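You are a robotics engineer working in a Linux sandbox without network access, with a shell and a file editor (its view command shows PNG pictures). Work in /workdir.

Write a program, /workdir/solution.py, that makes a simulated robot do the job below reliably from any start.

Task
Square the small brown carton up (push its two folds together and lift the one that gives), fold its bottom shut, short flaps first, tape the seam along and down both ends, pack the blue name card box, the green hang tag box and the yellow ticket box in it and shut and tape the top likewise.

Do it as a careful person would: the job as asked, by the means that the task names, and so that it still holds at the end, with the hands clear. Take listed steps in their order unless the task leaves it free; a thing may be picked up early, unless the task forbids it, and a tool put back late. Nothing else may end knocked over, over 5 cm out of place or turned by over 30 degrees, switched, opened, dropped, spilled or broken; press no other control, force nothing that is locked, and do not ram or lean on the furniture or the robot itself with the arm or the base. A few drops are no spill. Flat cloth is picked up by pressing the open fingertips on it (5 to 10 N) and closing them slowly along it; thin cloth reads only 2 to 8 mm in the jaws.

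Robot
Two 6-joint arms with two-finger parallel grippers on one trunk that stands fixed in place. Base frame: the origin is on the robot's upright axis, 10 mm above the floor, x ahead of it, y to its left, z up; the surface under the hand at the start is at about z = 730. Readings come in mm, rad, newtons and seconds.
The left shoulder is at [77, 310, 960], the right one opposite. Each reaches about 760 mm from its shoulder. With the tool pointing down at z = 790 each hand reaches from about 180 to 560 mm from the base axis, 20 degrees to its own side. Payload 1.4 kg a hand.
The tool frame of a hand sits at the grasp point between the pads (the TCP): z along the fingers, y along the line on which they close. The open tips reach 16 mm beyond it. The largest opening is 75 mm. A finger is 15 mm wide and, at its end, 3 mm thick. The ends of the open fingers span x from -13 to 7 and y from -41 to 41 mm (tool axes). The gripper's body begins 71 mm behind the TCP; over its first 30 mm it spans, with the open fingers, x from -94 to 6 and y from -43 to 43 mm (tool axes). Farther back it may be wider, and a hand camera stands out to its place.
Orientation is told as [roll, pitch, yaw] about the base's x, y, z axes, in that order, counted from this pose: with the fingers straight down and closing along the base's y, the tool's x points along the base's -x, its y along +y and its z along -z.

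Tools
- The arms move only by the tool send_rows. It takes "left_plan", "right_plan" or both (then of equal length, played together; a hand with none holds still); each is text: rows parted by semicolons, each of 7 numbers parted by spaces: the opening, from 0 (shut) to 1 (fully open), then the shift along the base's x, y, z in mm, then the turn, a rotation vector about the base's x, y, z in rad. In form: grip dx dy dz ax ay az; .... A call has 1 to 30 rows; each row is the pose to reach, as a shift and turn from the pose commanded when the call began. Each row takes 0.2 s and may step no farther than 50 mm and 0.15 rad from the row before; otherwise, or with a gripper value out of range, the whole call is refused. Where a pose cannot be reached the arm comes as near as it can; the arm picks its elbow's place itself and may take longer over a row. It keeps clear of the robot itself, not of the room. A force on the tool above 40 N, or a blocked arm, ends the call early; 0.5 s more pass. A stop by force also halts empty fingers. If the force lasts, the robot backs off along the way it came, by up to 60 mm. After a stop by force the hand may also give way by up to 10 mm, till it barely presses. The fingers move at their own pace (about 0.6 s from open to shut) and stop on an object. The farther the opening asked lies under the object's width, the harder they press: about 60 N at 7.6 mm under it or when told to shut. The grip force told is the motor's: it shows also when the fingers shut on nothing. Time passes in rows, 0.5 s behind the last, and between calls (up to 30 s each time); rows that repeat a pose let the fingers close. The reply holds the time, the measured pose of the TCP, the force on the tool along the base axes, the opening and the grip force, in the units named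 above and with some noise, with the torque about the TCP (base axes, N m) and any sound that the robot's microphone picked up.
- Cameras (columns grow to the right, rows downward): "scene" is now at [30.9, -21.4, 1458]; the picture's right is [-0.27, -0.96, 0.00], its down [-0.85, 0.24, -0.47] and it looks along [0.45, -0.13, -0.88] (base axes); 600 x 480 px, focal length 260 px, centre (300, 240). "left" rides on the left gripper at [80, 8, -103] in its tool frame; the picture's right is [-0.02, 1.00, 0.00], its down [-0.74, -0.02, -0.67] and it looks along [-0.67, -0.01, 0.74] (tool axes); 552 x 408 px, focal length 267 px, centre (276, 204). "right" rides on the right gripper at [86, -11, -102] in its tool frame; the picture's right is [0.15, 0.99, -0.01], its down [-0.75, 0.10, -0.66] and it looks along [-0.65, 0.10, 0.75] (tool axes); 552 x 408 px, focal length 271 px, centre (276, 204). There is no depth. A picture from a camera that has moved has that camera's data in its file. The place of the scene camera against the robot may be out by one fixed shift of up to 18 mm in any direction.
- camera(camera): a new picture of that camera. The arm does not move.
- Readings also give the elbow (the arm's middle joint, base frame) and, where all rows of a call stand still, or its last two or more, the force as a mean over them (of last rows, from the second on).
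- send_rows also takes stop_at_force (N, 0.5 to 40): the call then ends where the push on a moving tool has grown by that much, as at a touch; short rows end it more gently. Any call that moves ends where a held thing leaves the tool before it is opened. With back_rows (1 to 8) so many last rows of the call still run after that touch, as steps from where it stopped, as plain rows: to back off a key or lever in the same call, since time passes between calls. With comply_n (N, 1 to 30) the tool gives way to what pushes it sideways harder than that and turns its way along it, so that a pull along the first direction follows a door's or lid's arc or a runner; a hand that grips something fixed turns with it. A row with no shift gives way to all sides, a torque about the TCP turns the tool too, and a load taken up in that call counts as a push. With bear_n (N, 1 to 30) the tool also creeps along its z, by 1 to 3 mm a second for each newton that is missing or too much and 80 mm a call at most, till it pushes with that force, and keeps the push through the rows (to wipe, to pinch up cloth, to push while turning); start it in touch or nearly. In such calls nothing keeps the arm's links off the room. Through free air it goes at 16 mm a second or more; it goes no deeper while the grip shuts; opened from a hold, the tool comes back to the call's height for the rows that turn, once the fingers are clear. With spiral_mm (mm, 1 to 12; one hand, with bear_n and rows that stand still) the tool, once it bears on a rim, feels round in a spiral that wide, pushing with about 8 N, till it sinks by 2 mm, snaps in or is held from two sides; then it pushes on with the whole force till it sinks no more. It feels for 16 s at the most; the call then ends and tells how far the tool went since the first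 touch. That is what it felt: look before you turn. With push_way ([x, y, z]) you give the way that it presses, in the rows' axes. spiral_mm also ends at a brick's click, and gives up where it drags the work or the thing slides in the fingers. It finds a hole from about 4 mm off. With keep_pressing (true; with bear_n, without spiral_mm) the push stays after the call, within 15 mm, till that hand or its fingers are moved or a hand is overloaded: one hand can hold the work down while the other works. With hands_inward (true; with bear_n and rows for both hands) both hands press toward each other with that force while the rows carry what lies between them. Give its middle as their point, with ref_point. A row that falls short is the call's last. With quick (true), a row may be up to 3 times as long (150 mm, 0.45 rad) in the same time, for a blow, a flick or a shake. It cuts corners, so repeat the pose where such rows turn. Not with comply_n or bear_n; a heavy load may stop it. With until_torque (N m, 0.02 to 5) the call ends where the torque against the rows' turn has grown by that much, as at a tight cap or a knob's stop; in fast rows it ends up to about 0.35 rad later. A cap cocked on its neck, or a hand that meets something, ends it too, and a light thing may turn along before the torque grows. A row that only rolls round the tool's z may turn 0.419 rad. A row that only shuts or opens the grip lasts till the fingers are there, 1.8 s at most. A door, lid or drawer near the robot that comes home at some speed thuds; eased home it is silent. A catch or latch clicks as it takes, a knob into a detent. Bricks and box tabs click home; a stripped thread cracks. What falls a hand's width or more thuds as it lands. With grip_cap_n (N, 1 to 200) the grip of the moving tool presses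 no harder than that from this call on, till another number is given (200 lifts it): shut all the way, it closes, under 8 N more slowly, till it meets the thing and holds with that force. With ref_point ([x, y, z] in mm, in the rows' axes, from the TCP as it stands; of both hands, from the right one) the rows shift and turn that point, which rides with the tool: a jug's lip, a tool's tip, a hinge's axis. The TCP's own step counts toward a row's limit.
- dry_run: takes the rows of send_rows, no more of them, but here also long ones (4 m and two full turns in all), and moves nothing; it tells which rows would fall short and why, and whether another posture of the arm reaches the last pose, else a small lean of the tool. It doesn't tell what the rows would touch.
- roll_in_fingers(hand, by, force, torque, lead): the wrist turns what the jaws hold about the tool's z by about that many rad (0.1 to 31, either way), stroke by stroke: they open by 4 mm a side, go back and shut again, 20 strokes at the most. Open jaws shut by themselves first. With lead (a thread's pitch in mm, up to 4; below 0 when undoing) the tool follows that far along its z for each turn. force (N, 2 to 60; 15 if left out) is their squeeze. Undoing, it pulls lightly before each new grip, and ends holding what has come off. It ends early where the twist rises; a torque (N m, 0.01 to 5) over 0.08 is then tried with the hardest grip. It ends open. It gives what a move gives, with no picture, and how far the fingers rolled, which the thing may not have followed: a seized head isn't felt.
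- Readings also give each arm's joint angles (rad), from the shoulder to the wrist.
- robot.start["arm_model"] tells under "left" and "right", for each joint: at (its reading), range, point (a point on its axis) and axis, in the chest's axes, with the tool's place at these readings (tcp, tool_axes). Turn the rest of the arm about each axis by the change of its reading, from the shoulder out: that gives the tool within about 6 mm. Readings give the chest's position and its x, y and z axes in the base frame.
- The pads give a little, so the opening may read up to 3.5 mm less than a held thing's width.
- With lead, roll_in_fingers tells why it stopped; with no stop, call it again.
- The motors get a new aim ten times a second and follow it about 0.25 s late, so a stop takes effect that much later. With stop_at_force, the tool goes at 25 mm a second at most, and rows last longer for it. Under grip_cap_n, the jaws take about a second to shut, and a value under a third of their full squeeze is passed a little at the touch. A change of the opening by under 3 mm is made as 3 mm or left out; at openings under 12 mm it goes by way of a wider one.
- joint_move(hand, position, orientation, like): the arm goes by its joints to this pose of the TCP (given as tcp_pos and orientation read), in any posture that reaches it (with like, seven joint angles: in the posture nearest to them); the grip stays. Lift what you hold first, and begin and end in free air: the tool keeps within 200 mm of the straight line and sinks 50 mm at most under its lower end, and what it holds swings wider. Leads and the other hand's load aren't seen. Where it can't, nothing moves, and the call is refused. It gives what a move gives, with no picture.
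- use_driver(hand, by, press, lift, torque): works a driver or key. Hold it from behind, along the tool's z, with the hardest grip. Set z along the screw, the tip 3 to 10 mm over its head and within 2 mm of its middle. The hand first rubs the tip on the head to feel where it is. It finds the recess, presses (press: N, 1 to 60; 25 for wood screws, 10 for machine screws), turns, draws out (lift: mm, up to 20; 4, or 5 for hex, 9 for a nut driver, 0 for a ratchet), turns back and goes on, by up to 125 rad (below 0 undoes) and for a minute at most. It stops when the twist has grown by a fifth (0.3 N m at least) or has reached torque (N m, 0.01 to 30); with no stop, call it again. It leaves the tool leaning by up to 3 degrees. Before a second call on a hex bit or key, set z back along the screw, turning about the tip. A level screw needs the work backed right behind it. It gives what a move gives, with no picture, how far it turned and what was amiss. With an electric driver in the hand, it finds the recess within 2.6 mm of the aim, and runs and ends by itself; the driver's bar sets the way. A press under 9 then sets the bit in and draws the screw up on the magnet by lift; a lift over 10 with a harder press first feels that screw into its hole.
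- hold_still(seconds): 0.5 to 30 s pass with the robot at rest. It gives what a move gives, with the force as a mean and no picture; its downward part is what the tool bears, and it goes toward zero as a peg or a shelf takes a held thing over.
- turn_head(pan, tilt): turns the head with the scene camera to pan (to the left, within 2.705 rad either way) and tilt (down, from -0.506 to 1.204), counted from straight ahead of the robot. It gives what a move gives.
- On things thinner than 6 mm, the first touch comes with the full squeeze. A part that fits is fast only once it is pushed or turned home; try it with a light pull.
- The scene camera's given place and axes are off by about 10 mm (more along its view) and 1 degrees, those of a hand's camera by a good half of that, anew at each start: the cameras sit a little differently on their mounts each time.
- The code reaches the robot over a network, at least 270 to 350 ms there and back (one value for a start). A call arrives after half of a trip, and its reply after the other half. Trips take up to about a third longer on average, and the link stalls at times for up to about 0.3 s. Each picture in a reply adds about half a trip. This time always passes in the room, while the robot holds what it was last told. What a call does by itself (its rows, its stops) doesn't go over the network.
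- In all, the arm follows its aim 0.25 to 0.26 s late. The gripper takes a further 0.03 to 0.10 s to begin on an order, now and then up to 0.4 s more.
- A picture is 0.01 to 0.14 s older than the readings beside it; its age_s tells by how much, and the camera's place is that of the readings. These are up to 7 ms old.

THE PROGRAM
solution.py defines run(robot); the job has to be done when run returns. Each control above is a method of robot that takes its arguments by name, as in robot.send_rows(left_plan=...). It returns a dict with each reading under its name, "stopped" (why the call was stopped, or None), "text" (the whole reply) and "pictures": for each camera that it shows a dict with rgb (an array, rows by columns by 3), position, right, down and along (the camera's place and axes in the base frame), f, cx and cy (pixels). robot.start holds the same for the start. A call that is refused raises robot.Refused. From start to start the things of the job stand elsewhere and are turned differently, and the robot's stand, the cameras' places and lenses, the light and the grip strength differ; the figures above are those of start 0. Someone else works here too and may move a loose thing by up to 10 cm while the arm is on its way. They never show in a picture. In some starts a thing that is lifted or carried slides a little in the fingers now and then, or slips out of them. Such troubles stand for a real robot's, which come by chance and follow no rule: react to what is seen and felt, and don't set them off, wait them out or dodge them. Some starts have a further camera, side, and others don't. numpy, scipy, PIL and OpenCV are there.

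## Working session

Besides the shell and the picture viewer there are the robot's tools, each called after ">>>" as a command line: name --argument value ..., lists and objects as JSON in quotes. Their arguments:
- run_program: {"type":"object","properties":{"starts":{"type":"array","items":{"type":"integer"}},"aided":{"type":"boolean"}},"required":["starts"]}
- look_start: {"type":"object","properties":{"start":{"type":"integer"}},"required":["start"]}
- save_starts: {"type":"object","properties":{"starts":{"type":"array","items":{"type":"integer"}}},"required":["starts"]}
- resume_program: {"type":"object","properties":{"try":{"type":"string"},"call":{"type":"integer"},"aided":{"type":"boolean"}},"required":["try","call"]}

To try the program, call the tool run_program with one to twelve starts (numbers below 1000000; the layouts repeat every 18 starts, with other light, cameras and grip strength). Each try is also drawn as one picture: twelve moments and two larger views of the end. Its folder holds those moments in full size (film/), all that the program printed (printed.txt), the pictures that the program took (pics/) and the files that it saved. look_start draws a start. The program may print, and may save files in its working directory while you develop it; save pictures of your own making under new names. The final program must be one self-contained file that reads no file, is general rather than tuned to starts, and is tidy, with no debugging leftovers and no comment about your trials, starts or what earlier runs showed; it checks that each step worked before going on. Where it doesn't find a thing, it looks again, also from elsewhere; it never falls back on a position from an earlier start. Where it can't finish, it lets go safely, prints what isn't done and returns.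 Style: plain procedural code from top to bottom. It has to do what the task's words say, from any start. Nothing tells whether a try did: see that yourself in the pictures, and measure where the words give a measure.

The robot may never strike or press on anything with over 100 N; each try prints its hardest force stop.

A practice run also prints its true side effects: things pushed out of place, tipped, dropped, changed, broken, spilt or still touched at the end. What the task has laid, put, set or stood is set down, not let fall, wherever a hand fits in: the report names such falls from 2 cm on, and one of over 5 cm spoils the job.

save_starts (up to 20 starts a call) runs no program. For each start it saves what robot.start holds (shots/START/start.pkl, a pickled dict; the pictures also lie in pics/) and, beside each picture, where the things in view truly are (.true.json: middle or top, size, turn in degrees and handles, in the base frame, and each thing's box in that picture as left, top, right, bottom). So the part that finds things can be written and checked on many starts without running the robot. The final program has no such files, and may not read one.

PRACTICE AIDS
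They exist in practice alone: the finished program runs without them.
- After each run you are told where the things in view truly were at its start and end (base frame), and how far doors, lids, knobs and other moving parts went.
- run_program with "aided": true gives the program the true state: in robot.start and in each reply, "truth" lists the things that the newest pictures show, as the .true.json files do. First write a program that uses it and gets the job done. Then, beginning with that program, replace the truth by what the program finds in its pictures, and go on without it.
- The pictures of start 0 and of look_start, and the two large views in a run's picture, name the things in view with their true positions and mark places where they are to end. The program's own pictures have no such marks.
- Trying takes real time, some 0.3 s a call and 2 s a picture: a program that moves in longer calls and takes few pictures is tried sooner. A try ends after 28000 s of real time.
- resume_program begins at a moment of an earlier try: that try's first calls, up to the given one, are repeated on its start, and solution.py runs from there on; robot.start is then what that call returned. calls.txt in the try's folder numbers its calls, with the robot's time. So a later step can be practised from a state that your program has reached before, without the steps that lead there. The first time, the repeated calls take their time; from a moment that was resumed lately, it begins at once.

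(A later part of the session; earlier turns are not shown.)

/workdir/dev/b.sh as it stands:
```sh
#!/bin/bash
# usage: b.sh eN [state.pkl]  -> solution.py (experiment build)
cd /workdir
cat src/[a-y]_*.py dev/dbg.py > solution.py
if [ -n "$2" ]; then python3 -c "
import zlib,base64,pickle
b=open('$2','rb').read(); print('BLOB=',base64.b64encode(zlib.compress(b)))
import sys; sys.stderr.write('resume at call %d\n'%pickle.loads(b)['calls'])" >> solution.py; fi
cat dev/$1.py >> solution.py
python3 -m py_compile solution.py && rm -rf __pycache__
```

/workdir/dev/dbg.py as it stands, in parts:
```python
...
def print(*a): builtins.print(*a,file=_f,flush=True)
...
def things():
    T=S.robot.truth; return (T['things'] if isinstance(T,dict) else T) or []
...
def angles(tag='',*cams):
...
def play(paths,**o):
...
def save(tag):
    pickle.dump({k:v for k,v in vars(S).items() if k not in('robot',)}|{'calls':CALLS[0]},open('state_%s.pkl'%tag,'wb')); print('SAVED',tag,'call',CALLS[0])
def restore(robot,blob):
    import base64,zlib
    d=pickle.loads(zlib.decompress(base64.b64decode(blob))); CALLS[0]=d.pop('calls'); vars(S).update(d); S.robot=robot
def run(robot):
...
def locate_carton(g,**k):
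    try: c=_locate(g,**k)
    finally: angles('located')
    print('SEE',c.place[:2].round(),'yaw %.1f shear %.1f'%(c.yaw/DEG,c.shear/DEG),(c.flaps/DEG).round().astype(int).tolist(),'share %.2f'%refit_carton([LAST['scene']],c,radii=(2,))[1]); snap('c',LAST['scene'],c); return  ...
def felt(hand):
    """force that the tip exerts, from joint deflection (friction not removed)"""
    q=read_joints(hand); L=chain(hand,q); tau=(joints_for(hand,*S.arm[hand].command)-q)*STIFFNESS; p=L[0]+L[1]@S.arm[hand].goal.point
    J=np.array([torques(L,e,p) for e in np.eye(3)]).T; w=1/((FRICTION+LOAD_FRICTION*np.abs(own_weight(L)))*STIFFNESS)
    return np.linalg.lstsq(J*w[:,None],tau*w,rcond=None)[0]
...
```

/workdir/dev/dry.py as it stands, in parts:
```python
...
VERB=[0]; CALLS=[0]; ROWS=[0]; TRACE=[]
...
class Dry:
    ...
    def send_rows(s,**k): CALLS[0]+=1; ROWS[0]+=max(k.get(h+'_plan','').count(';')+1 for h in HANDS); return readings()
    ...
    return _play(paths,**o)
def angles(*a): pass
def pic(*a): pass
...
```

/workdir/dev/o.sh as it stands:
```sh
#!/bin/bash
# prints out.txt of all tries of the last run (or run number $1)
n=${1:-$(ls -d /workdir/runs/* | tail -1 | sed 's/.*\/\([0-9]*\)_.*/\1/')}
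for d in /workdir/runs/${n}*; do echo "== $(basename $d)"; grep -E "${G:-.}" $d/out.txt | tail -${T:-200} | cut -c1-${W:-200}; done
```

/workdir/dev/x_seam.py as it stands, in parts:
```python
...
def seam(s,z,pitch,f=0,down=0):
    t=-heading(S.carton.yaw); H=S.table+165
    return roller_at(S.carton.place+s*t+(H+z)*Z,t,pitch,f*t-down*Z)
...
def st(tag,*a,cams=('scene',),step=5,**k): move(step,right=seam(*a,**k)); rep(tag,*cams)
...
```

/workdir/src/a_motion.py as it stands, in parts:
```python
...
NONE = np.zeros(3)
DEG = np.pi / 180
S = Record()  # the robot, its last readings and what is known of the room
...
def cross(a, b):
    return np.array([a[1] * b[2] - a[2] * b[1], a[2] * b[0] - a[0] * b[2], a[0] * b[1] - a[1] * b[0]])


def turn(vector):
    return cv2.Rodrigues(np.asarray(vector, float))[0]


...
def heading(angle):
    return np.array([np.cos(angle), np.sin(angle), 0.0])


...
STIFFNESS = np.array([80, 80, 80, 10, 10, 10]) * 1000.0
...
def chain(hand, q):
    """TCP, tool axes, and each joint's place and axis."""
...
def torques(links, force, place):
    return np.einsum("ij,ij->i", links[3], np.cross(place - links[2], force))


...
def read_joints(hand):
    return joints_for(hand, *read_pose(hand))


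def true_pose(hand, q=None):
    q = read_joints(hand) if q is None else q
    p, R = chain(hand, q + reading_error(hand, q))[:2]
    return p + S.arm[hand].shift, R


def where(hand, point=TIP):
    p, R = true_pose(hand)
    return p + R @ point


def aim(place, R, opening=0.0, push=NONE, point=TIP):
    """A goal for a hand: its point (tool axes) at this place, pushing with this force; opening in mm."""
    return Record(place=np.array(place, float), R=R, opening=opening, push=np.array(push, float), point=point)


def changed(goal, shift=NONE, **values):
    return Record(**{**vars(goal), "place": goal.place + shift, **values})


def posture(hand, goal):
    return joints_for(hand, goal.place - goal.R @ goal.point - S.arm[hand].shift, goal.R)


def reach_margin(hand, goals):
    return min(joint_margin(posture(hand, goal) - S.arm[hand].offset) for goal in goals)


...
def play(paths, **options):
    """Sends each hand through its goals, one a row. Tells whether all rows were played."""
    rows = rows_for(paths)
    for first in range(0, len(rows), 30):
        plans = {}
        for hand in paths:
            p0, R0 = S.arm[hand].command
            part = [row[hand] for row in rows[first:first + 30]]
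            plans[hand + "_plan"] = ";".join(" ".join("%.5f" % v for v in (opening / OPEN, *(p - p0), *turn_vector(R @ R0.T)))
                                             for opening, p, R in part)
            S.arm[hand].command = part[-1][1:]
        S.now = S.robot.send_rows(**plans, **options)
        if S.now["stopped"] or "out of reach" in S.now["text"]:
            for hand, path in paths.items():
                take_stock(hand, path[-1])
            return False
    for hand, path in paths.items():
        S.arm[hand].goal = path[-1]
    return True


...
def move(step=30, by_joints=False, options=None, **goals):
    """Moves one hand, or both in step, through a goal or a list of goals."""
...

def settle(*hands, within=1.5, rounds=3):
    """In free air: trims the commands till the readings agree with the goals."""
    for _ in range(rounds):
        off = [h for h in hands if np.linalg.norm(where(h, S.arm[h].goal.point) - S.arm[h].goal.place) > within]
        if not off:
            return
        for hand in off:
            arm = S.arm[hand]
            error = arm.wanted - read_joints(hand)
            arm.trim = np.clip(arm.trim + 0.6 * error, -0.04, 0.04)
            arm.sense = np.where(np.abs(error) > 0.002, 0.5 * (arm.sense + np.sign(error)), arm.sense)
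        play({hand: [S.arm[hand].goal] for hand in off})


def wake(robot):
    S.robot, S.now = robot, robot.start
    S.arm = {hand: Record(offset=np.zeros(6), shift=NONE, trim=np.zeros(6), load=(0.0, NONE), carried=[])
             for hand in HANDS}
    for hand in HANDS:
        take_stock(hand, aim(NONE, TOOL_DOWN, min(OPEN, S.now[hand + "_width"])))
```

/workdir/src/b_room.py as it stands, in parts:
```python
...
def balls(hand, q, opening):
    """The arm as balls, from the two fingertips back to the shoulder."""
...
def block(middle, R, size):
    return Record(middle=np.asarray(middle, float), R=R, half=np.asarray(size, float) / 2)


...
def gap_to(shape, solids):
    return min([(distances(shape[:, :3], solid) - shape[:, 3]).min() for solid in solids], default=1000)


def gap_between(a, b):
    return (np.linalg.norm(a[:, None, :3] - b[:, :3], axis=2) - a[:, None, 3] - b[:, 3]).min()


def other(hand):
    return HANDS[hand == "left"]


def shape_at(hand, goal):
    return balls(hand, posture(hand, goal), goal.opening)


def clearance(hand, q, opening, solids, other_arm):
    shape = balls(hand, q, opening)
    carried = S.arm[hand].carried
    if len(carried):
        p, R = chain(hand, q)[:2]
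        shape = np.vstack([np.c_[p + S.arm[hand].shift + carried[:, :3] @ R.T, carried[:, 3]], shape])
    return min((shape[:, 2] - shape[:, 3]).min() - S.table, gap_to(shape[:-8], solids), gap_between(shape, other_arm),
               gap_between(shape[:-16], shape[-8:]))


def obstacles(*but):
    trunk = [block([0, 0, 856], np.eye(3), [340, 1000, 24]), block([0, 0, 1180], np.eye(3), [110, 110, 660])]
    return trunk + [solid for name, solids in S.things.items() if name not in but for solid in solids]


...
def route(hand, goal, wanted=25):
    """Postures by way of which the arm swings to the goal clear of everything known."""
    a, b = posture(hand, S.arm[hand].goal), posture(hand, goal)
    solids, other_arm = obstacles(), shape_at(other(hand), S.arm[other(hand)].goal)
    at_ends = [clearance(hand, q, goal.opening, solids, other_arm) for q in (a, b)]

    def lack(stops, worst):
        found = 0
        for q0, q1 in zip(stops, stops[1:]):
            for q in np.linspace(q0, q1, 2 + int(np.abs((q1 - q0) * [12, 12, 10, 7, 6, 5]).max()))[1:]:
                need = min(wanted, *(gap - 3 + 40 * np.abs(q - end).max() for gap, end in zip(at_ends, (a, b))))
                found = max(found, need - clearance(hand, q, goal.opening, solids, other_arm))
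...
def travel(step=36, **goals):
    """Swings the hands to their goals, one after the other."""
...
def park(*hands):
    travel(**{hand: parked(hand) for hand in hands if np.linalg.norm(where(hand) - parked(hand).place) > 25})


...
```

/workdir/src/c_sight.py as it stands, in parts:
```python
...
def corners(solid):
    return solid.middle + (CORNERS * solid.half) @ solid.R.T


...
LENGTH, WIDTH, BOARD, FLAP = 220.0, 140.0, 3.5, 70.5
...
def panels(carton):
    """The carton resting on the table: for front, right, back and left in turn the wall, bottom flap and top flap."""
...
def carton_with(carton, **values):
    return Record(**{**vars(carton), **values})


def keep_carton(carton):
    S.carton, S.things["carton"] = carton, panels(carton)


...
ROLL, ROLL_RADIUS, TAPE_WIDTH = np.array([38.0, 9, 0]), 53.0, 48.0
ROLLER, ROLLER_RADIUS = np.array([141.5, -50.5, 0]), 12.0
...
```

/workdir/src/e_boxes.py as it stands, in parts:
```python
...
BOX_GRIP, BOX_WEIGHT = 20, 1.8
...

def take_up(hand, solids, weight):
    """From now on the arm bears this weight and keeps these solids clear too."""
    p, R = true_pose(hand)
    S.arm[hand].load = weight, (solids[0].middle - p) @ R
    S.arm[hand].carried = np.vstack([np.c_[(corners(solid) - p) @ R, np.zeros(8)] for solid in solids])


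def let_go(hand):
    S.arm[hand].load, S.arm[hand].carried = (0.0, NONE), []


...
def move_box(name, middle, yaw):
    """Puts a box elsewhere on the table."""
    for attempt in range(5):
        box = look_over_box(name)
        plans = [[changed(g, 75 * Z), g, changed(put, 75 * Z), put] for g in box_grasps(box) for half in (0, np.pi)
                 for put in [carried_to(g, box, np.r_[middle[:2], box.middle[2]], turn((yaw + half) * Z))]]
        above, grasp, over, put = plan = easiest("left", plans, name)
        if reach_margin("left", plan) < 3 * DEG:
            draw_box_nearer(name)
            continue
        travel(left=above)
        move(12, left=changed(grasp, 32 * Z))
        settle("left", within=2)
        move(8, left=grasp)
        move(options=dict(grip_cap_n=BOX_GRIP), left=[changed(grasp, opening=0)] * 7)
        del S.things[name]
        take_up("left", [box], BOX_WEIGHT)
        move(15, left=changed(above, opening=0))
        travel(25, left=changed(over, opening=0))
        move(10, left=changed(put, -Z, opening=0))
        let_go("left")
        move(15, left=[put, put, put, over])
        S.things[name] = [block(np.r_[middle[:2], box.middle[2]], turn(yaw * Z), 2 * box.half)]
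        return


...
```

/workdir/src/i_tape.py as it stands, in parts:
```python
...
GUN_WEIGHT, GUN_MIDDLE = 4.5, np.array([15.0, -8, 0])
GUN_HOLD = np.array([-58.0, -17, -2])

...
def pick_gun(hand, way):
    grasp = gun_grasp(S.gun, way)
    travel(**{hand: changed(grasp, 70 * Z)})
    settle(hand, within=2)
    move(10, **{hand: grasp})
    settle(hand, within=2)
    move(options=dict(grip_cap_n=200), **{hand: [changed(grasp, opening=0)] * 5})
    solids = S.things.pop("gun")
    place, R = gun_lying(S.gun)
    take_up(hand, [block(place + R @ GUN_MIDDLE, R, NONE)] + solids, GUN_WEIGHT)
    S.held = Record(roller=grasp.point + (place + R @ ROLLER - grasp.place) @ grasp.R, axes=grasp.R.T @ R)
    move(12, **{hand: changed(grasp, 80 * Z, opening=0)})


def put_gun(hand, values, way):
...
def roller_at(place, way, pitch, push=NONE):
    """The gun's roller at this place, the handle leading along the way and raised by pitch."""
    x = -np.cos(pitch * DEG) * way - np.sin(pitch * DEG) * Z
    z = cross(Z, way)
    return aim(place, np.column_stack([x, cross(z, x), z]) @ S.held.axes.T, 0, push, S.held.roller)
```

```bash
cd /workdir && python3 - <<'EOF'
import re
def sub(f,a,b):
    s=open(f).read(); assert s.count(a)==1,(f,a,s.count(a)); open(f,'w').write(s.replace(a,b))
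f='src/a_motion.py'
s=open(f).read()
i,j=s.index('def settle('),s.index('def wake(')
s=s[:i]+'''def miss(hand):
    """How far the hand is from its goal, not counting the direction in which it presses on something."""
    goal = S.arm[hand].goal
    error = goal.place - where(hand, goal.point)
    return np.linalg.norm(error - goal.push * (error @ goal.push) / (goal.push @ goal.push + 1e-9))


def settle(*hands, within=1.5, rounds=3):
    """Trims the commands till the readings agree with the goals, and leaves a push as it is."""
    for _ in range(rounds):
        off = [hand for hand in hands if miss(hand) > within]
        if not off:
            return
        for hand in off:
            arm = S.arm[hand]
            error = arm.wanted - read_joints(hand)
            pressing = torques(chain(hand, arm.wanted), arm.goal.push, arm.goal.place)
            error -= pressing / STIFFNESS * (pressing @ error) / (pressing @ (pressing / STIFFNESS) + 1e-9)
            arm.trim = np.clip(arm.trim + 0.6 * error, -0.05, 0.05)
            arm.sense = np.where(np.abs(error) > 0.002, 0.5 * (arm.sense + np.sign(error)), arm.sense)
        play({hand: [S.arm[hand].goal] for hand in off})


'''+s[j:]
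open(f,'w').write(s)
sub(f,'''        S.now = S.robot.send_rows(**plans, **options)
''','''        S.now = S.robot.send_rows(**plans, **options)
        S.heard += "".join(line for line in S.now["text"].splitlines() if line.startswith("heard"))
''')
sub(f,"S.robot, S.now = robot, robot.start",'S.robot, S.now, S.heard = robot, robot.start, ""')
sub(f,"carried=[])","carried=np.zeros((0, 4)))")
f='src/b_room.py'
sub(f,'''def clearance(hand, q, opening, solids, other_arm):
    shape = balls(hand, q, opening)
    carried = S.arm[hand].carried
    if len(carried):
        p, R = chain(hand, q)[:2]
        shape = np.vstack([np.c_[p + S.arm[hand].shift + carried[:, :3] @ R.T, carried[:, 3]], shape])
''','''def laden(hand, q, opening):
    """What the hand carries and the arm, as balls."""
    (p, R), carried = chain(hand, q)[:2], S.arm[hand].carried
    return np.vstack([np.c_[p + S.arm[hand].shift + carried[:, :3] @ R.T, carried[:, 3]], balls(hand, q, opening)])


def laden_at(hand, goal=None):
    goal = goal or S.arm[hand].goal
    return laden(hand, posture(hand, goal), goal.opening)


def clearance(hand, q, opening, solids, other_arm):
    shape = laden(hand, q, opening)
''')
s=open(f).read().replace("shape_at(other(hand), S.arm[other(hand)].goal)","laden_at(other(hand))"); open(f,'w').write(s)
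f='src/e_boxes.py'
sub(f,'''def take_up(hand, solids, weight):
    """From now on the arm bears this weight and keeps these solids clear too."""
    p, R = true_pose(hand)
    S.arm[hand].load = weight, (solids[0].middle - p) @ R
    S.arm[hand].carried = np.vstack([np.c_[(corners(solid) - p) @ R, np.zeros(8)] for solid in solids])
''','''def take_up(hand, weight, middle, places, radii):
    """From now on the arm bears this weight and keeps these balls clear too."""
    p, R = true_pose(hand)
    S.arm[hand].load, S.arm[hand].carried = (weight, (middle - p) @ R), np.c_[(places - p) @ R, radii]
''')
sub(f,"(0.0, NONE), []","(0.0, NONE), np.zeros((0, 4))")
sub(f,'take_up("left", [box], BOX_WEIGHT)','take_up("left", BOX_WEIGHT, box.middle, corners(box), np.zeros(8))')
f='src/i_tape.py'
sub(f,'''    solids = S.things.pop("gun")
''','''    del S.things["gun"]
''')
sub(f,"take_up(hand, [block(place + R @ GUN_MIDDLE, R, NONE)] + solids, GUN_WEIGHT)","take_up(hand, GUN_WEIGHT, place + R @ GUN_MIDDLE, place + GUN_BALLS[:, :3] @ R.T, GUN_BALLS[:, 3])")
sub(f,"GUN_HOLD = np",'''GUN_BALLS = np.array([*([x, -17, 0, 16] for x in range(-140, -20, 25)), [100, -35, 0, 32], [135, -45, 0, 28],
                      *(np.r_[ROLL + 27 * heading(k * np.pi / 3), 32] for k in range(6))])
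GUN_HOLD = np''')
open(f,'a').write('''

# ---------------------------------------------------------------- taping

WALL = LENGTH / 2 + BOARD + ROLLER_RADIUS  # from the carton's middle to the roller on an end wall
TAIL = 55.0  # so far the tape goes down each end


def best_by_trial(score, low, high, tries=150):
    """Values within the bounds that score well."""
    chance, found = np.random.default_rng(0), []
    for values in sorted(chance.uniform(low, high, (tries, len(low))), key=score)[-3:]:
        best = score(values)
        for size in np.linspace(0.12, 0.01, tries):
            trial = np.clip(values + chance.normal(0, size * np.subtract(high, low)), low, high)
            best, values = max((best, values), (score(trial), trial), key=lambda pair: pair[0])
        found.append(values)
    return max(found, key=score)


def steadying(top, gun_goals):
    """The left fingertips on the shut carton, the arm reaching over the right one as it goes through its goals."""
    right_arm = np.vstack([laden_at("right", goal) for goal in gun_goals])
    solids, R = obstacles("carton"), turn(S.carton.yaw * Z)

    def goal(v):
        return aim(top + R @ [v[0], v[1], 0], chain("left", [-0.7, 0, np.pi / 2, *v[2:]])[1])

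    def score(v):
        goals = [goal(v), changed(goal(v), 60 * Z)]
        shape = np.vstack([shape_at("left", g)[:-2] for g in goals])
        return min(gap_between(shape, right_arm), gap_to(shape[:28], solids), 4 * reach_margin("left", goals) / DEG,
                   -300 * goals[0].R[2, 2] - 190)

    return goal(best_by_trial(score, [-70, -45, 0.6, -0.9, -2], [70, 45, 2, 0.9, 2]))


def tape_seam():
    """Rolls the gun up the right end, along the seam and down the left end, and cuts the tape there."""
    way, wall = -heading(S.carton.yaw), panels(S.carton)[0]
    top = S.carton.place + (wall.middle[2] + wall.half[2] + BOARD) * Z

    def at(along, up, pitch, forward=0, down=0):
        return roller_at(top + along * way + up * Z, way, pitch, forward * way - down * Z)

    def roll(*stages):
        for stage in stages:
            move(6, right=at(*stage))
            settle("right", within=3, rounds=2); rep(str(stage))

    def touched(direction):
        return direction * ((where("right", S.held.roller) - S.arm["right"].goal.place) @ direction)

    steady = steadying(top, [at(WALL, -8, 40), at(WALL, -TAIL, 40), at(WALL + 3, -TAIL, 58)])
    travel(22, right=at(-WALL - 35, -20, 80))
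    roll((-WALL - 15, -TAIL, 80), (-WALL, -TAIL, 80, 2), (-WALL, -TAIL, 80, 6.5))
    top = top + touched(way)
    roll((-WALL, -32, 80, 6), (-WALL, -14, 80, 5), (-WALL, -2, 80, 2), (-WALL + 4, 10, 80), (-WALL + 18, 12, 80, 0, 1),
         (-WALL + 22, 12, 80, 0, 8))
    top = top + touched(Z)
    roll((-70, 12, 80, 0, 10), (-35, 12, 80, 0, 14))
    holding = changed(S.arm["left"].goal, push=NONE)
    move(12, left=[holding, changed(holding, 50 * (Z + way))])
    park("left")
    roll((10, 12, 68, 0, 12), (55, 12, 56, 0, 10), (85, 12, 48, 0, 9), (104, 12, 45, 0, 8), (110, 14, 45), (WALL + 4, 8, 40),
         (WALL + 4, -8, 40)); save('edge')
    travel(left=changed(steady, 60 * Z))
    move(10, left=[steady, changed(steady, push=-14 * Z)]); rep('held','scene','left')
    roll((WALL, -8, 40, -2), (WALL, -10, 40, -6.5))
    top = top + touched(way)
    roll((WALL, -32, 40, -6.5), (WALL, -TAIL, 40, -6.5)); rep('down','scene','left')
    S.heard = ""
    for pitch in (50, 56, 62, 68):
        roll((WALL + 0.45 * (pitch - 49), -TAIL, pitch, -6.5))
        if "snap" in S.heard:
            break
    move(8, right=[changed(S.arm["right"].goal, push=NONE), at(WALL + 20, -TAIL, 45)])
    move(12, left=[steady, changed(steady, 60 * Z)])
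    park("left")
    move(15, right=at(WALL + 25, 50, 60))
''')
EOF
cat >> dev/dbg.py <<'EOF'
def rep(tag,*cams):
    angles(tag,*cams); t=-heading(S.carton.yaw); A=np.column_stack([t,cross(Z,t),Z]); o=S.carton.place+(S.table+(165 if S.carton.turns==1 else 98))*Z
    print('      roller',((where('right',S.held.roller)-o)@A).round(),'F',(felt('right')@A).round(1),'L',((where('left')-o)@A).round(),(felt('left')@A).round(1))
EOF
sed -i 's/vars(S).update(d); S.robot=robot/vars(S).update(d); S.robot=robot; S.heard=""\n    for a in S.arm.values(): a.carried=np.reshape(a.carried,(-1,4))/' dev/dbg.py
sed -i "s/d.pop('calls'); vars(S).update(d)/d.pop('calls'); vars(S).update(d)\n    for a in S.arm.values(): a.carried=np.reshape(a.carried,(-1,4))/" dev/off.py
sed -i 's/^def angles(\*a): pass/def angles(*a): pass\ndef rep(*a): pass/' dev/dry.py
cat > dev/e20.py <<'EOF'
def main(robot):
    VERB[0]=0; keep_carton(carton_with(S.carton,place=np.array([457,-91,0.]),yaw=-85*DEG))
    pick_gun('right',1); tape_seam(); save('taped'); put_gun('right',S.gun,1); locate_carton([S.carton]); save('bottom')
EOF
time python3 dev/dry.py e20 runs/042_start22/state_long.pkl 24 26 32
```

```text
SAVE edge calls 26 rows 239
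   ! 27 tape_seam:112 main:3 {'arms': 0}
   ! 28 roll:92 tape_seam:113 {'arms': -1}
   ! 29 roll:92 tape_seam:113 {'arms': 0}
   ! 34 roll:92 tape_seam:118 {'arms': -13}
   ! 35 roll:92 tape_seam:118 {'arms': -29}
   ! 36 tape_seam:121 main:3 {'arms': -29}
SAVE taped calls 40 rows 372
SAVE bottom calls 46 rows 470
calls 46 rows 470
real	0m2.351s
user	0m2.293s
sys	0m0.101s
```

View /workdir/dev/m1.png

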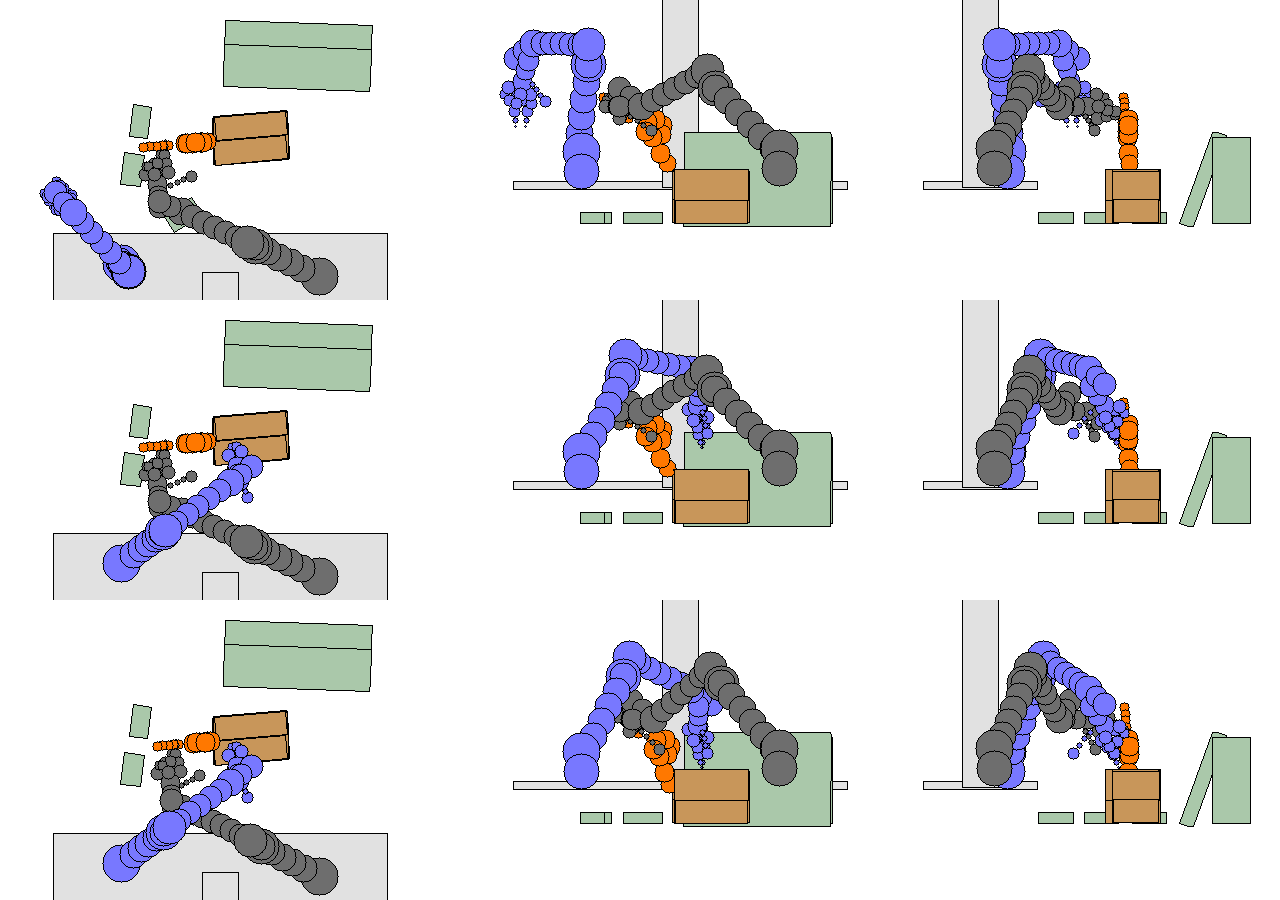

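```bash
cd /workdir && dev/b.sh e20 runs/042_start22/state_long.pkl
```

```text
resume at call 189
```

>>> resume_program --try "042_start22" --call 189 --aided true

```text
start 22: the program ran to its end; ended at 565 s after 72 calls; force stops 0; side effects: order gun is still touched; picture: runs/046_start22/film.png
truly, at the start (base frame, mm): small brown carton middle [332.0, -135.0, 739.0], turned -93.0 degrees; blue name card box middle [216.0, 116.0, 753.0], turned -56.0 degrees; small brown carton inside top [293.0, -133.0, 810.0], turned -93.0 degrees; green hang tag box middle [467.0, 127.0, 753.0], turned -155.0 degrees; yellow ticket box middle [349.0, 198.0, 753.0], turned 151.0 degrees; small brown carton left bottom flap middle [257.0, -91.0, 745.0], turned to 0.0 degrees (shut 90.0, open 0.0); small brown carton front bottom flap middle [251.0, -131.0, 739.0], turned to 0.0 degrees (shut 90.0, open 0.0); small brown carton left wall middle [334.0, -95.0, 745.0], turned to 2.0 degrees (shut 90.0, open 0.0); small brown carton left top flap middle [412.0, -100.0, 745.0], turned to 0.0 degrees (shut 90.0, open 0.0); small brown carton front top flap middle [413.0, -140.0, 739.0], turned to 0.0 degrees (shut 90.0, open 0.0); small brown carton back bottom flap middle [243.0, -270.0, 747.0], turned to 0.0 degrees (shut 90.0, open 0.0); small brown carton back wall middle [324.0, -275.0, 747.0], turned to 178.0 degrees (shut 90.0, open 0.0); small brown carton back top flap middle [405.0, -280.0, 747.0], turned to 0.0 degrees (shut 90.0, open 0.0)
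truly, at the end (base frame, mm): small brown carton middle [381.0, -113.0, 853.0], turned -83.0 degrees; blue name card box middle [216.0, 116.0, 753.0], turned -56.0 degrees; small brown carton inside top [452.0, -104.0, 893.0], turned -83.0 degrees; green hang tag box middle [502.0, 238.0, 753.0], turned 173.0 degrees; yellow ticket box middle [358.0, 264.0, 753.0], turned 174.0 degrees; red tape gun middle [432.0, 101.0, 1040.0], turned -84.0 degrees; small brown carton left bottom flap middle [442.0, -32.0, 895.0], turned to 90.0 degrees (shut 90.0, open 0.0); small brown carton front bottom flap middle [416.0, -108.0, 899.0], turned to 90.3 degrees (shut 90.0, open 0.0); small brown carton back bottom flap middle [489.0, -106.0, 899.0], turned to 90.3 degrees (shut 90.0, open 0.0); small brown carton left wall middle [440.0, 4.0, 853.0], turned to 87.2 degrees (shut 90.0, open 0.0); small brown carton right bottom flap middle [463.0, -183.0, 895.0], turned to 90.2 degrees (shut 90.0, open 0.0); small brown carton right wall middle [466.0, -219.0, 853.0], turned to 87.2 degrees (shut 90.0, open 0.0); small brown carton front top flap middle [382.0, -113.0, 772.0], turned to 1.5 degrees (shut 90.0, open 0.0); leaflet middle [698.0, -227.0, 870.0], turned -92.0 degrees
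truly, parts that move: small brown carton left bottom flap turns from 90 (shut) to 0 (open) degrees: 0 at the start, 0 to 90.1 on the way, 90 at the end; small brown carton front bottom flap turns from 90 (shut) to 0 (open) degrees: 0 at the start, -1.5 to 90.4 on the way, 90.3 at the end; small brown carton left wall turns from 90 (shut) to 0 (open) degrees: 2 at the start, 2 to 92.4 on the way, 87.2 at the end; small brown carton left top flap turns from 90 (shut) to 0 (open) degrees: 0 at the start, 0 to 0 on the way, 0 at the end; small brown carton front top flap turns from 90 (shut) to 0 (open) degrees: 0 at the start, 0 to 5.1 on the way, 1.5 at the end; small brown carton back bottom flap turns from 90 (shut) to 0 (open) degrees: 0 at the start, -1.3 to 90.3 on the way, 90.3 at the end; small brown carton back wall turns from 90 (shut) to 0 (open) degrees: 178 at the start, 87.6 to 178 on the way, 92.8 at the end; small brown carton back top flap turns from 90 (shut) to 0 (open) degrees: 0 at the start, -0.3 to 1.4 on the way, 1.4 at the end
```

```bash
cd /workdir && cat dev/t.sh; dev/o.sh | sed -E 's/ (bbf|fbf|lbf|rbf)=90//g; s/ (lw|sh)=87//g; s/ +/ /g; s/\. / /g' | awk '/^ roller/{printf "%s", $0; next}{printf "\n%s",$0}' | cut -c1-210
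```

```text
#!/bin/bash
W=400 /workdir/dev/o.sh $1 | sed 's/ L \[.*//;s/R\[[^]]*\] y[-0-9]* t[0-9]*//;s/[a-z]*f=90 *//g;s/lw=[0-9]* *//;s/NOTE [0-9]* None//' | tr '\n' '~' | sed 's/~  *roller/ roller/g' | tr '~' '\n'

== 046_start22
## 200 (-140.5, -55.0, 80) 469.4 R[ 463 -253 1003] y-68 t93 S[379 -96 853] y-85 t90 ftf=5 roller [-140 0 -57.] F [-0.8 1 4.9] L [46 4 -8.] [ 1.8 1.3 -13.1]
## 201 (-125.5, -55.0, 80, 2) 471.0 R[ 463 -243 1006] y-71 t93 S[379 -96 853] y-85 t90 ftf=5 roller [-127 -1 -53.] F [1.3 0.1 4.7] L [46 4 -8.] [ 1.6 1.1 -13.4]
NOTE 202 None ['heard: rip']
## 202 (-125.5, -55.0, 80, 6.5) 472.2 R[ 463 -242 1005] y-71 t93 S[379 -96 853] y-85 t90 ftf=5 roller [-124 -1 -53.] F [5.3 0.2 4.7] L [46 4 -8.] [ 1.6 1.1 -13.4]
NOTE 203 None ['heard: rip']
## 205 (-125.5, -32, 80, 6) 476.3 R[ 461 -240 1025] y-77 t92 S[379 -96 853] y-85 t90 ftf=5 roller [-124 3 -33.] F [ 5.2 -3.9 2 ] L [46 4 -8.] [ 1.6 1.2 -13.4]
NOTE 206 None ['heard: rip']
## 206 (-125.5, -14, 80, 5) 478.2 R[ 463 -239 1042] y-75 t92 S[379 -96 853] y-85 t90 ftf=5 roller [-125 0 -17.] F [4.3 3.2 8.7] L [46 4 -8.] [ 1.6 1.2 -13.4]
## 209 (-125.5, -2, 80, 2) 481.9 R[ 462 -224 1060] y-61 t93 S[379 -96 853] y-85 t90 ftf=5 roller [-105 -2 1.] F [-0.1 -0.4 3.5] L [46 4 -8.] [ 1.7 1.2 -13.3]
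## 210 (-121.5, 10, 80) 483.5 R[ 461 -231 1069] y-69 t93 S[379 -96 853] y-85 t90 ftf=5 roller [-117 0 9.] F [-0.8 3.1 7.7] L [46 4 -8.] [ 1.7 1.2 -13.3]
## 213 (-107.5, 12, 80, 0, 1) 487.0 R[ 459 -219 1061] y-81 t91 S[379 -96 853] y-85 t90 ftf=5 roller [-107 8 2.] F [-0.3 -1.3 2.9] L [46 4 -8.] [ 1.7 1.2 -13.3]
NOTE 214 None ['heard: rip']
## 216 (-103.5, 12, 80, 0, 8) 490.9 R[ 458 -219 1061] y-81 t91 S[379 -96 853] y-85 t90 ftf=5 roller [-108 8 0.] F [ 0.8 -1 -3.7] L [46 4 -8.] [ 1.7 1.2 -13.3]
NOTE 217 None ['heard: rip']
## 219 (-70, 12, 80, 0, 10) 495.2 R[ 457 -182 1061] y-68 t93 S[379 -96 853] y-85 t90 ftf=5 roller [-69 -1 1.] F [ 1.1 0.6 -6.2] L [46 4 -8.] [ 1.7 1.2 -13.3]
NOTE 220 None ['heard: rip']
## 222 (-35, 12, 80, 0, 14) 499.7 R[ 454 -146 1061] y-69 t93 S[379 -96 853] y-85 t90 ftf=5 roller [-34 0 0.] F [ 1.3 1.6 -8.5] L [46 4 -8.] [ 1.7 1.2 -13.3]
NOTE 225 None ['heard: rip, rip, rip']
## 227 (10, 12, 68, 0, 12) 515.0 R[ 446 -64 1063] y-76 t93 S[380 -96 853] y-85 t90 ftf=4 roller [21 -3 3.] F [-0.4 0.2 -7 ] L [586 131 123.] [-0 0.4 0.6]
NOTE 228 None ['heard: rip']
## 230 (55, 12, 56, 0, 10) 521.0 R[ 439 2 1056] y-82 t92 S[380 -96 853] y-85 t90 ftf=4 roller [51 1 3.] F [ 2.3 1.4 -6.8] L [586 131 123.] [-0.1 0.4 0.6]
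NOTE 231 None ['heard: rip']
## 233 (85, 12, 48, 0, 9) 526.0 R[ 436 57 1051] y-81 t92 S[380 -96 853] y-85 t90 ftf=3 roller [90 -3 3.] F [ 1.4 1.4 -5.3] L [586 131 123.] [-0.1 0.4 0.6]
NOTE 234 None ['heard: rip']
## 234 (104, 12, 45, 0, 8) 528.1 R[ 433 83 1046] y-82 t92 S[380 -93 856] y-85 t90 ftf=3 roller [106 -1 4.] F [ 1.1 1.2 -5.7] L [586 131 123.] [-0.1 0.4 0.6]
## 237 (110, 14, 45) 531.9 R[ 430 92 1044] y-81 t92 S[381 -96 853] y-85 t90 ftf=2 roller [116 -1 1.] F [ 0.2 -0.8 3.2] L [586 131 123.] [-0.1 0.4 0.6]
## 239 (129.5, 8, 40) 535.3 R[ 429 121 1031] y-82 t92 S[381 -96 853] y-85 t90 ftf=2 roller [134 -0 -5.] F [ 0.6 -0.1 3.8] L [586 131 123.] [-0.1 0.4 0.6]
## 240 (129.5, -8, 40) 536.8 R[ 429 120 1014] y-82 t92 S[381 -96 853] y-85 t90 ftf=2 roller [133 1 -22.] F [ 0.6 -0.4 3.5] L [586 131 123.] [-0.1 0.4 0.6]
SAVED edge call 240
NOTE 242 None ['left hand out of reach, approached as far as the arm can: row 2 (row 2: the arm would meet the other arm; short by 7.0 mm and 0.0 rad)']
## 244 held 545.1 R[ 429 120 1014] y-82 t92 S[381 -96 853] y-85 t90 ftf=2 roller [133 1 -22.] F [ 0.7 -0.4 3.7] L [19 47 52.] [0 0 0.]
NOTE 247 None ['right hand out of reach, approached as far as the arm can: row 1 (row 1: the arm would meet the other arm; short by 3.0 mm and 0.0 rad)']
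## 247 (125.5, -8, 40, -2) 549.4 R[ 428 110 1015] y-84 t92 S[ 381 -100 853] y-84 t90 roller [116 2 -17.] F [0 0 0.] L [19 47 52.] [0 0 0.1]
NOTE 248 None ['right hand out of reach, approached as far as the arm can: row 3 (row 3: the arm would meet the other arm; short by 5.0 mm and 0.035 rad)']
## 248 (125.5, -10, 40, -6.5) 550.8 R[ 431 103 1024] y-85 t92 S[ 381 -113 853] y-83 t90 roller [101 3 -4.] F [0 0 0.] L [19 47 52.] [0 0 0.1]
NOTE 249 None ['right hand out of reach, approached as far as the arm can: row 2 (row 2: the arm would meet the other arm; short by 4.0 mm and 0.017 rad)']
## 249 (125.5, -32, 40, -6.5) 552.1 R[ 432 101 1029] y-85 t92 S[ 381 -113 853] y-83 t90 roller [98 1 2.] F [0 0 0.] L [19 47 52.] [0 0 0.1]
NOTE 250 None ['right hand out of reach, approached as far as the arm can: row 1 (row 1: the arm would meet the other arm; short by 4.0 mm and 0.017 rad)']
## 250 (125.5, -55.0, 40, -6.5) 553.1 R[ 432 101 1031] y-85 t93 S[ 381 -113 853] y-83 t90 roller [98 -1 4.] F [0 0 0.] L [19 47 52.] [0 0 0.1]
## 252 down 553.1 R[ 432 101 1031] y-85 t93 S[ 381 -113 853] y-83 t90 roller [98 -1 4.] F [0 0 0.] L [19 47 52.] [0 0 0.1]
NOTE 253 None ['right hand out of reach, approached as far as the arm can: row 1 (row 1: the arm would meet the other arm; short by 18.0 mm and 0.035 rad)']
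## 253 (125.95, -55.0, 50, -6.5) 555.1 R[ 432 101 1040] y-84 t93 S[ 381 -113 853] y-83 t90 roller [100 -3 12.] F [0 0 0.] L [19 47 52.] [0 0 0.1]
NOTE 254 None ['right hand out of reach, approached as far as the arm can: row 1 (row 1: the arm would meet the other arm; short by 31.0 mm and 0.07 rad)']
## 254 (128.65, -55.0, 56, -6.5) 556.2 R[ 432 101 1040] y-84 t93 S[ 381 -113 853] y-83 t90 roller [100 -3 11.] F [0 0 0.] L [19 47 52.] [0 0 0.1]
NOTE 255 None ['right hand out of reach, approached as far as the arm can: row 1 (row 1: the arm would meet the other arm; short by 33.0 mm and 0.07 rad)']
## 255 (131.35, -55.0, 62, -6.5) 557.2 R[ 432 101 1040] y-84 t93 S[ 381 -113 853] y-83 t90 roller [100 -3 11.] F [0 0 0.] L [19 47 52.] [0 0 0.1]
NOTE 256 None ['right hand out of reach, approached as far as the arm can: row 1 (row 1: the arm would meet the other arm; short by 32.0 mm and 0.07 rad)']
## 256 (134.05, -55.0, 68, -6.5) 558.2 R[ 432 101 1040] y-84 t93 S[ 381 -113 853] y-83 t90 roller [100 -3 11.] F [0 0 0.] L [19 47 52.] [0 0 0.1]
NOTE 257 None ['right hand out of reach, approached as far as the arm can: row 1 (row 1: the arm would meet the other arm; short by 27.0 mm and 0.035 rad)']
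NOTE 258 None ['left hand out of reach, approached as far as the arm can: row 1 (row 1: the arm would meet the other arm; short by 9.0 mm and 0.0 rad)']
NOTE 259 None ['left hand out of reach, approached as far as the arm can: row 5 (row 5: the arm would meet the other arm; short by 9.0 mm and 0.017 rad)']
NOTE 260 None ['left hand out of reach, approached as far as the arm can: row 1 (row 1: the arm would meet the other arm; short by 42.0 mm and 0.07 rad)']
NOTE 261 None ['left hand out of reach, approached as far as the arm can: row 1 (row 1: the arm would meet the other arm; short by 42.0 mm and 0.07 rad)']
 File "solution.py", line 1520, in tape_seam
 park("left")
 ~~~~^^^^^^^^
 File "solution.py", line 422, in park
 travel(**{hand: parked(hand) for hand in hands if np.linalg.norm(where(hand) - parked(hand).place) > 25})
 ~~~~~~^^^^^^^^^^^^^^^^^^^^^^^^^^^^^^^^^^^^^^^^^^^^^^^^^^^^^^^^^^^^^^^^^^^^^^^^^^^^^^^^^^^^^^^^^^^^^^^^^^^
 File "solution.py", line 414, in travel
 raise Failed(f"the {hand} arm is held up on its way")
<run_path>.Failed: the left arm is held up on its way
SAVED crash call 261
```

```bash
cd /workdir && ls runs/046_start22/pics; python3 -c "
import cv2,numpy as np,glob
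a=cv2.imread('runs/046_start22/film.png')[600:]
cv2.imwrite('dev/m1.png',a)"
```

```text
234_left.json
234_left.png
292_scene.json
292_scene.png
293_left.json
293_left.png
300_scene.json
300_scene.png
301_left.json
301_left.png
```

View /workdir/dev/m1.png

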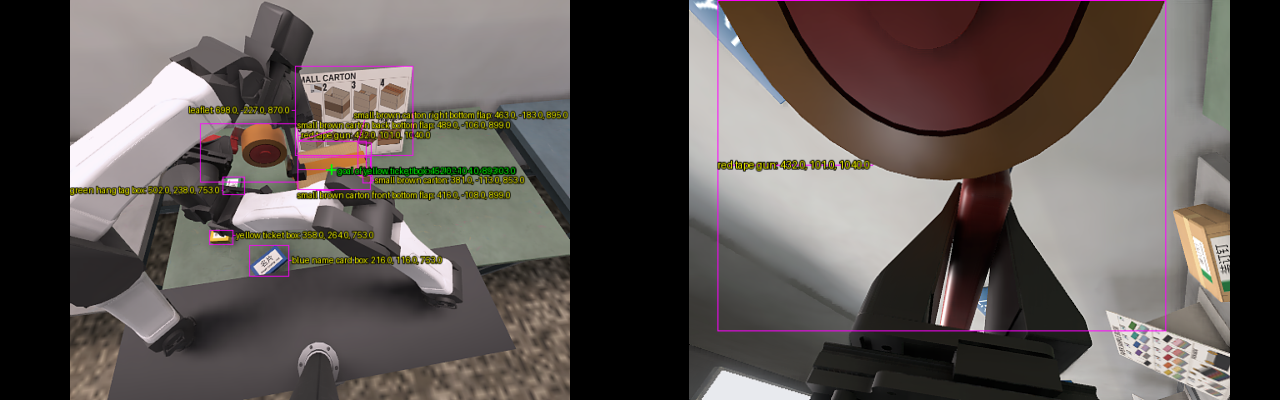

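```bash
cd /workdir
cat dev/x_seam.py > dev/e21.py; cat >> dev/e21.py <<'EOF'
def main(robot):
    VERB[0]=0
    r=robot.dry_run(left_plan=';'.join('0.5 0 %d 60 0 0 0'%(-20*k) for k in range(1,12)))
    print({k:v for k,v in r.items() if k not in('truth','pictures')})
    for p in (100,120,130,140,150,160,170):
        move(10,right=seam(-60,9+max(0,p-139)*0.42,p)); settle('right',within=2); rep('p%d'%p)
    for z in (16,12,8,4):
        move(10,right=seam(-60,z,160)); rep('z%d'%z)
    for f in (1,2,3,4): st('f%d'%f,-60,4,160,0,f,cams=())
EOF
dev/b.sh e21 runs/045_start22/state_top.pkl
```

```text
resume at call 221
```

>>> resume_program --try "045_start22" --call 221 --aided true

```text
start 22: the program ran to its end; ended at 529 s after 27 calls; force stops 0; side effects: small carton back bottom is still touched; small carton front bottom is still touched; order gun is still touched; picture: runs/047_start22/film.png
truly, at the start (base frame, mm): small brown carton middle [332.0, -135.0, 739.0], turned -93.0 degrees; blue name card box middle [216.0, 116.0, 753.0], turned -56.0 degrees; small brown carton inside top [293.0, -133.0, 810.0], turned -93.0 degrees; green hang tag box middle [467.0, 127.0, 753.0], turned -155.0 degrees; yellow ticket box middle [349.0, 198.0, 753.0], turned 151.0 degrees; small brown carton left bottom flap middle [257.0, -91.0, 745.0], turned to 0.0 degrees (shut 90.0, open 0.0); small brown carton front bottom flap middle [251.0, -131.0, 739.0], turned to 0.0 degrees (shut 90.0, open 0.0); small brown carton left wall middle [334.0, -95.0, 745.0], turned to 2.0 degrees (shut 90.0, open 0.0); small brown carton left top flap middle [412.0, -100.0, 745.0], turned to 0.0 degrees (shut 90.0, open 0.0); small brown carton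 front top flap middle [413.0, -140.0, 739.0], turned to 0.0 degrees (shut 90.0, open 0.0); small brown carton back bottom flap middle [243.0, -270.0, 747.0], turned to 0.0 degrees (shut 90.0, open 0.0); small brown carton back wall middle [324.0, -275.0, 747.0], turned to 178.0 degrees (shut 90.0, open 0.0); small brown carton back top flap middle [405.0, -280.0, 747.0], turned to 0.0 degrees (shut 90.0, open 0.0)
truly, at the end (base frame, mm): small brown carton middle [380.0, -95.0, 853.0], turned -85.0 degrees; blue name card box middle [216.0, 116.0, 753.0], turned -56.0 degrees; small brown carton inside top [451.0, -89.0, 893.0], turned -85.0 degrees; green hang tag box middle [502.0, 238.0, 753.0], turned 173.0 degrees; yellow ticket box middle [358.0, 264.0, 753.0], turned 174.0 degrees; small brown carton left bottom flap middle [443.0, -16.0, 895.0], turned to 90.2 degrees (shut 90.0, open 0.0); small brown carton front bottom flap middle [415.0, -92.0, 899.0], turned to 90.3 degrees (shut 90.0, open 0.0); small brown carton back bottom flap middle [488.0, -92.0, 899.0], turned to 90.4 degrees (shut 90.0, open 0.0); red tape gun middle [471.0, -309.0, 924.0], turned 89.0 degrees; small brown carton left wall middle [442.0, 20.0, 853.0], turned to 87.3 degrees (shut 90.0, open 0.0); small brown carton back wall middle [523.0, -88.0, 853.0], turned to 92.7 degrees (shut 90.0, open 0.0); small brown carton front top flap middle [382.0, -95.0, 772.0], turned to 3.4 degrees (shut 90.0, open 0.0); leaflet middle [698.0, -227.0, 870.0], turned -92.0 degrees
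truly, parts that move: small brown carton left bottom flap turns from 90 (shut) to 0 (open) degrees: 0 at the start, 0 to 90.2 on the way, 90.2 at the end; small brown carton front bottom flap turns from 90 (shut) to 0 (open) degrees: 0 at the start, 0 to 90.3 on the way, 90.3 at the end; small brown carton left wall turns from 90 (shut) to 0 (open) degrees: 2 at the start, 2 to 87.3 on the way, 87.3 at the end; small brown carton left top flap turns from 90 (shut) to 0 (open) degrees: 0 at the start, 0 to 0 on the way, 0 at the end; small brown carton front top flap turns from 90 (shut) to 0 (open) degrees: 0 at the start, 0 to 4.8 on the way, 3.4 at the end; small brown carton back bottom flap turns from 90 (shut) to 0 (open) degrees: 0 at the start, 0 to 90.4 on the way, 90.4 at the end; small brown carton back wall turns from 90 (shut) to 0 (open) degrees: 178 at the start, 92.7 to 178 on the way, 92.7 at the end; small brown carton back top flap turns from 90 (shut) to 0 (open) degrees: 0 at the start, 0 to 0 on the way, 0 at the end
```

```bash
cd /workdir && W=1500 T=400 dev/o.sh | head -2;  dev/t.sh | tail -n +3
```

```text
== 047_start22
{'stopped': None, 'text': 'left hand would fall short: row 7, 8, 9, 10, 11 (row 7: the arm would meet the other arm; short by 14.0 mm and 0.0 rad; no clear posture reaches the last pose from here)', 'left hand would fall short': 'row 7, 8, 9, 10, 11 (row 7: the arm would meet the other arm; short by 14.0 mm and 0.0 rad; no clear posture reaches the last pose from here)'}
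## 225 p100 499.2  S[379 -96 853] y-85 t90 ftf=5 sh=87 roller [-60.   0.   9.] true [-59.  -5.  13.] pitch 99 F [-2.1  2.1  6.7]
## 227 p120 502.5  S[379 -96 853] y-85 t90 ftf=5 sh=87 roller [-60.  -0.   8.] true [-60.  -3.  12.] pitch 120 F [-2.8  1.9  5.6]
## 230 p130 506.3  S[379 -96 853] y-85 t90 ftf=5 sh=87 roller [-60.  -0.   9.] true [-59.  -2.  12.] pitch 130 F [-2.2  0.8  3.9]
## 231 p140 508.1  S[379 -96 853] y-85 t90 ftf=5 sh=87 roller [-60.  -0.  10.] true [-58.  -1.  14.] pitch 139 F [-2.8  1.4  4.1]
## 232 p150 509.9  S[379 -96 853] y-85 t90 ftf=5 sh=87 roller [-60.  -1.  14.] true [-58.  -1.  17.] pitch 149 F [-2.9  1.8  3.6]
## 236 p160 514.9  S[379 -96 853] y-85 t90 ftf=5 sh=87 roller [-62.  -3.  22.] true [-62.  -3.  28.] pitch 160 F [0.  0.8 1.1]
## 240 p170 519.8  S[379 -96 853] y-85 t90 ftf=4 sh=87 roller [-79. -18.  20.] true [-80. -10.  26.] pitch 175 F [11.4 -2.9 -0. ]
## 241 z16 521.6  S[380 -95 853] y-85 t90 ftf=4 sh=87 roller [-56.  -3.  21.] true [-58.  -6.  28.] pitch 158 F [ 4.4 -0.2 -0.1]
## 242 z12 522.6  S[380 -95 853] y-85 t90 ftf=4 sh=87 roller [-57.  -5.  22.] true [-58.  -7.  29.] pitch 159 F [ 3.9  0.4 -0.4]
## 243 z8 523.7  S[380 -95 853] y-85 t90 ftf=4 sh=87 roller [-59.  -7.  23.] true [-60.  -8.  29.] pitch 161 F [ 4.4  0.4 -0.9]
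## 244 z4 524.8  S[380 -95 853] y-85 t90 ftf=4 sh=87 roller [-62. -11.  22.] true [-63. -10.  28.] pitch 162 F [ 5.3  0.3 -1.7]
## 245 f1 525.8  S[380 -95 853] y-85 t90 ftf=3 sh=87 roller [-63. -13.  20.] true [-64. -13.  28.] pitch 163 F [ 4.9  0.9 -2.3]
## 246 f2 526.9  S[380 -95 853] y-85 t90 ftf=3 sh=87 roller [-64. -13.  18.] true [-66. -13.  25.] pitch 162 F [ 4.7  1.3 -2.9]
## 247 f3 527.9  S[380 -95 853] y-85 t90 ftf=3 sh=87 roller [-67. -15.  16.] true [-68. -15.  23.] pitch 162 F [ 4.8  1.6 -3.7]
## 248 f4 529.0  S[380 -95 853] y-85 t90 ftf=3 sh=87 roller [-69. -17.  12.] true [-70. -14.  21.] pitch 161 F [ 5.2  1.5 -4.2]
```

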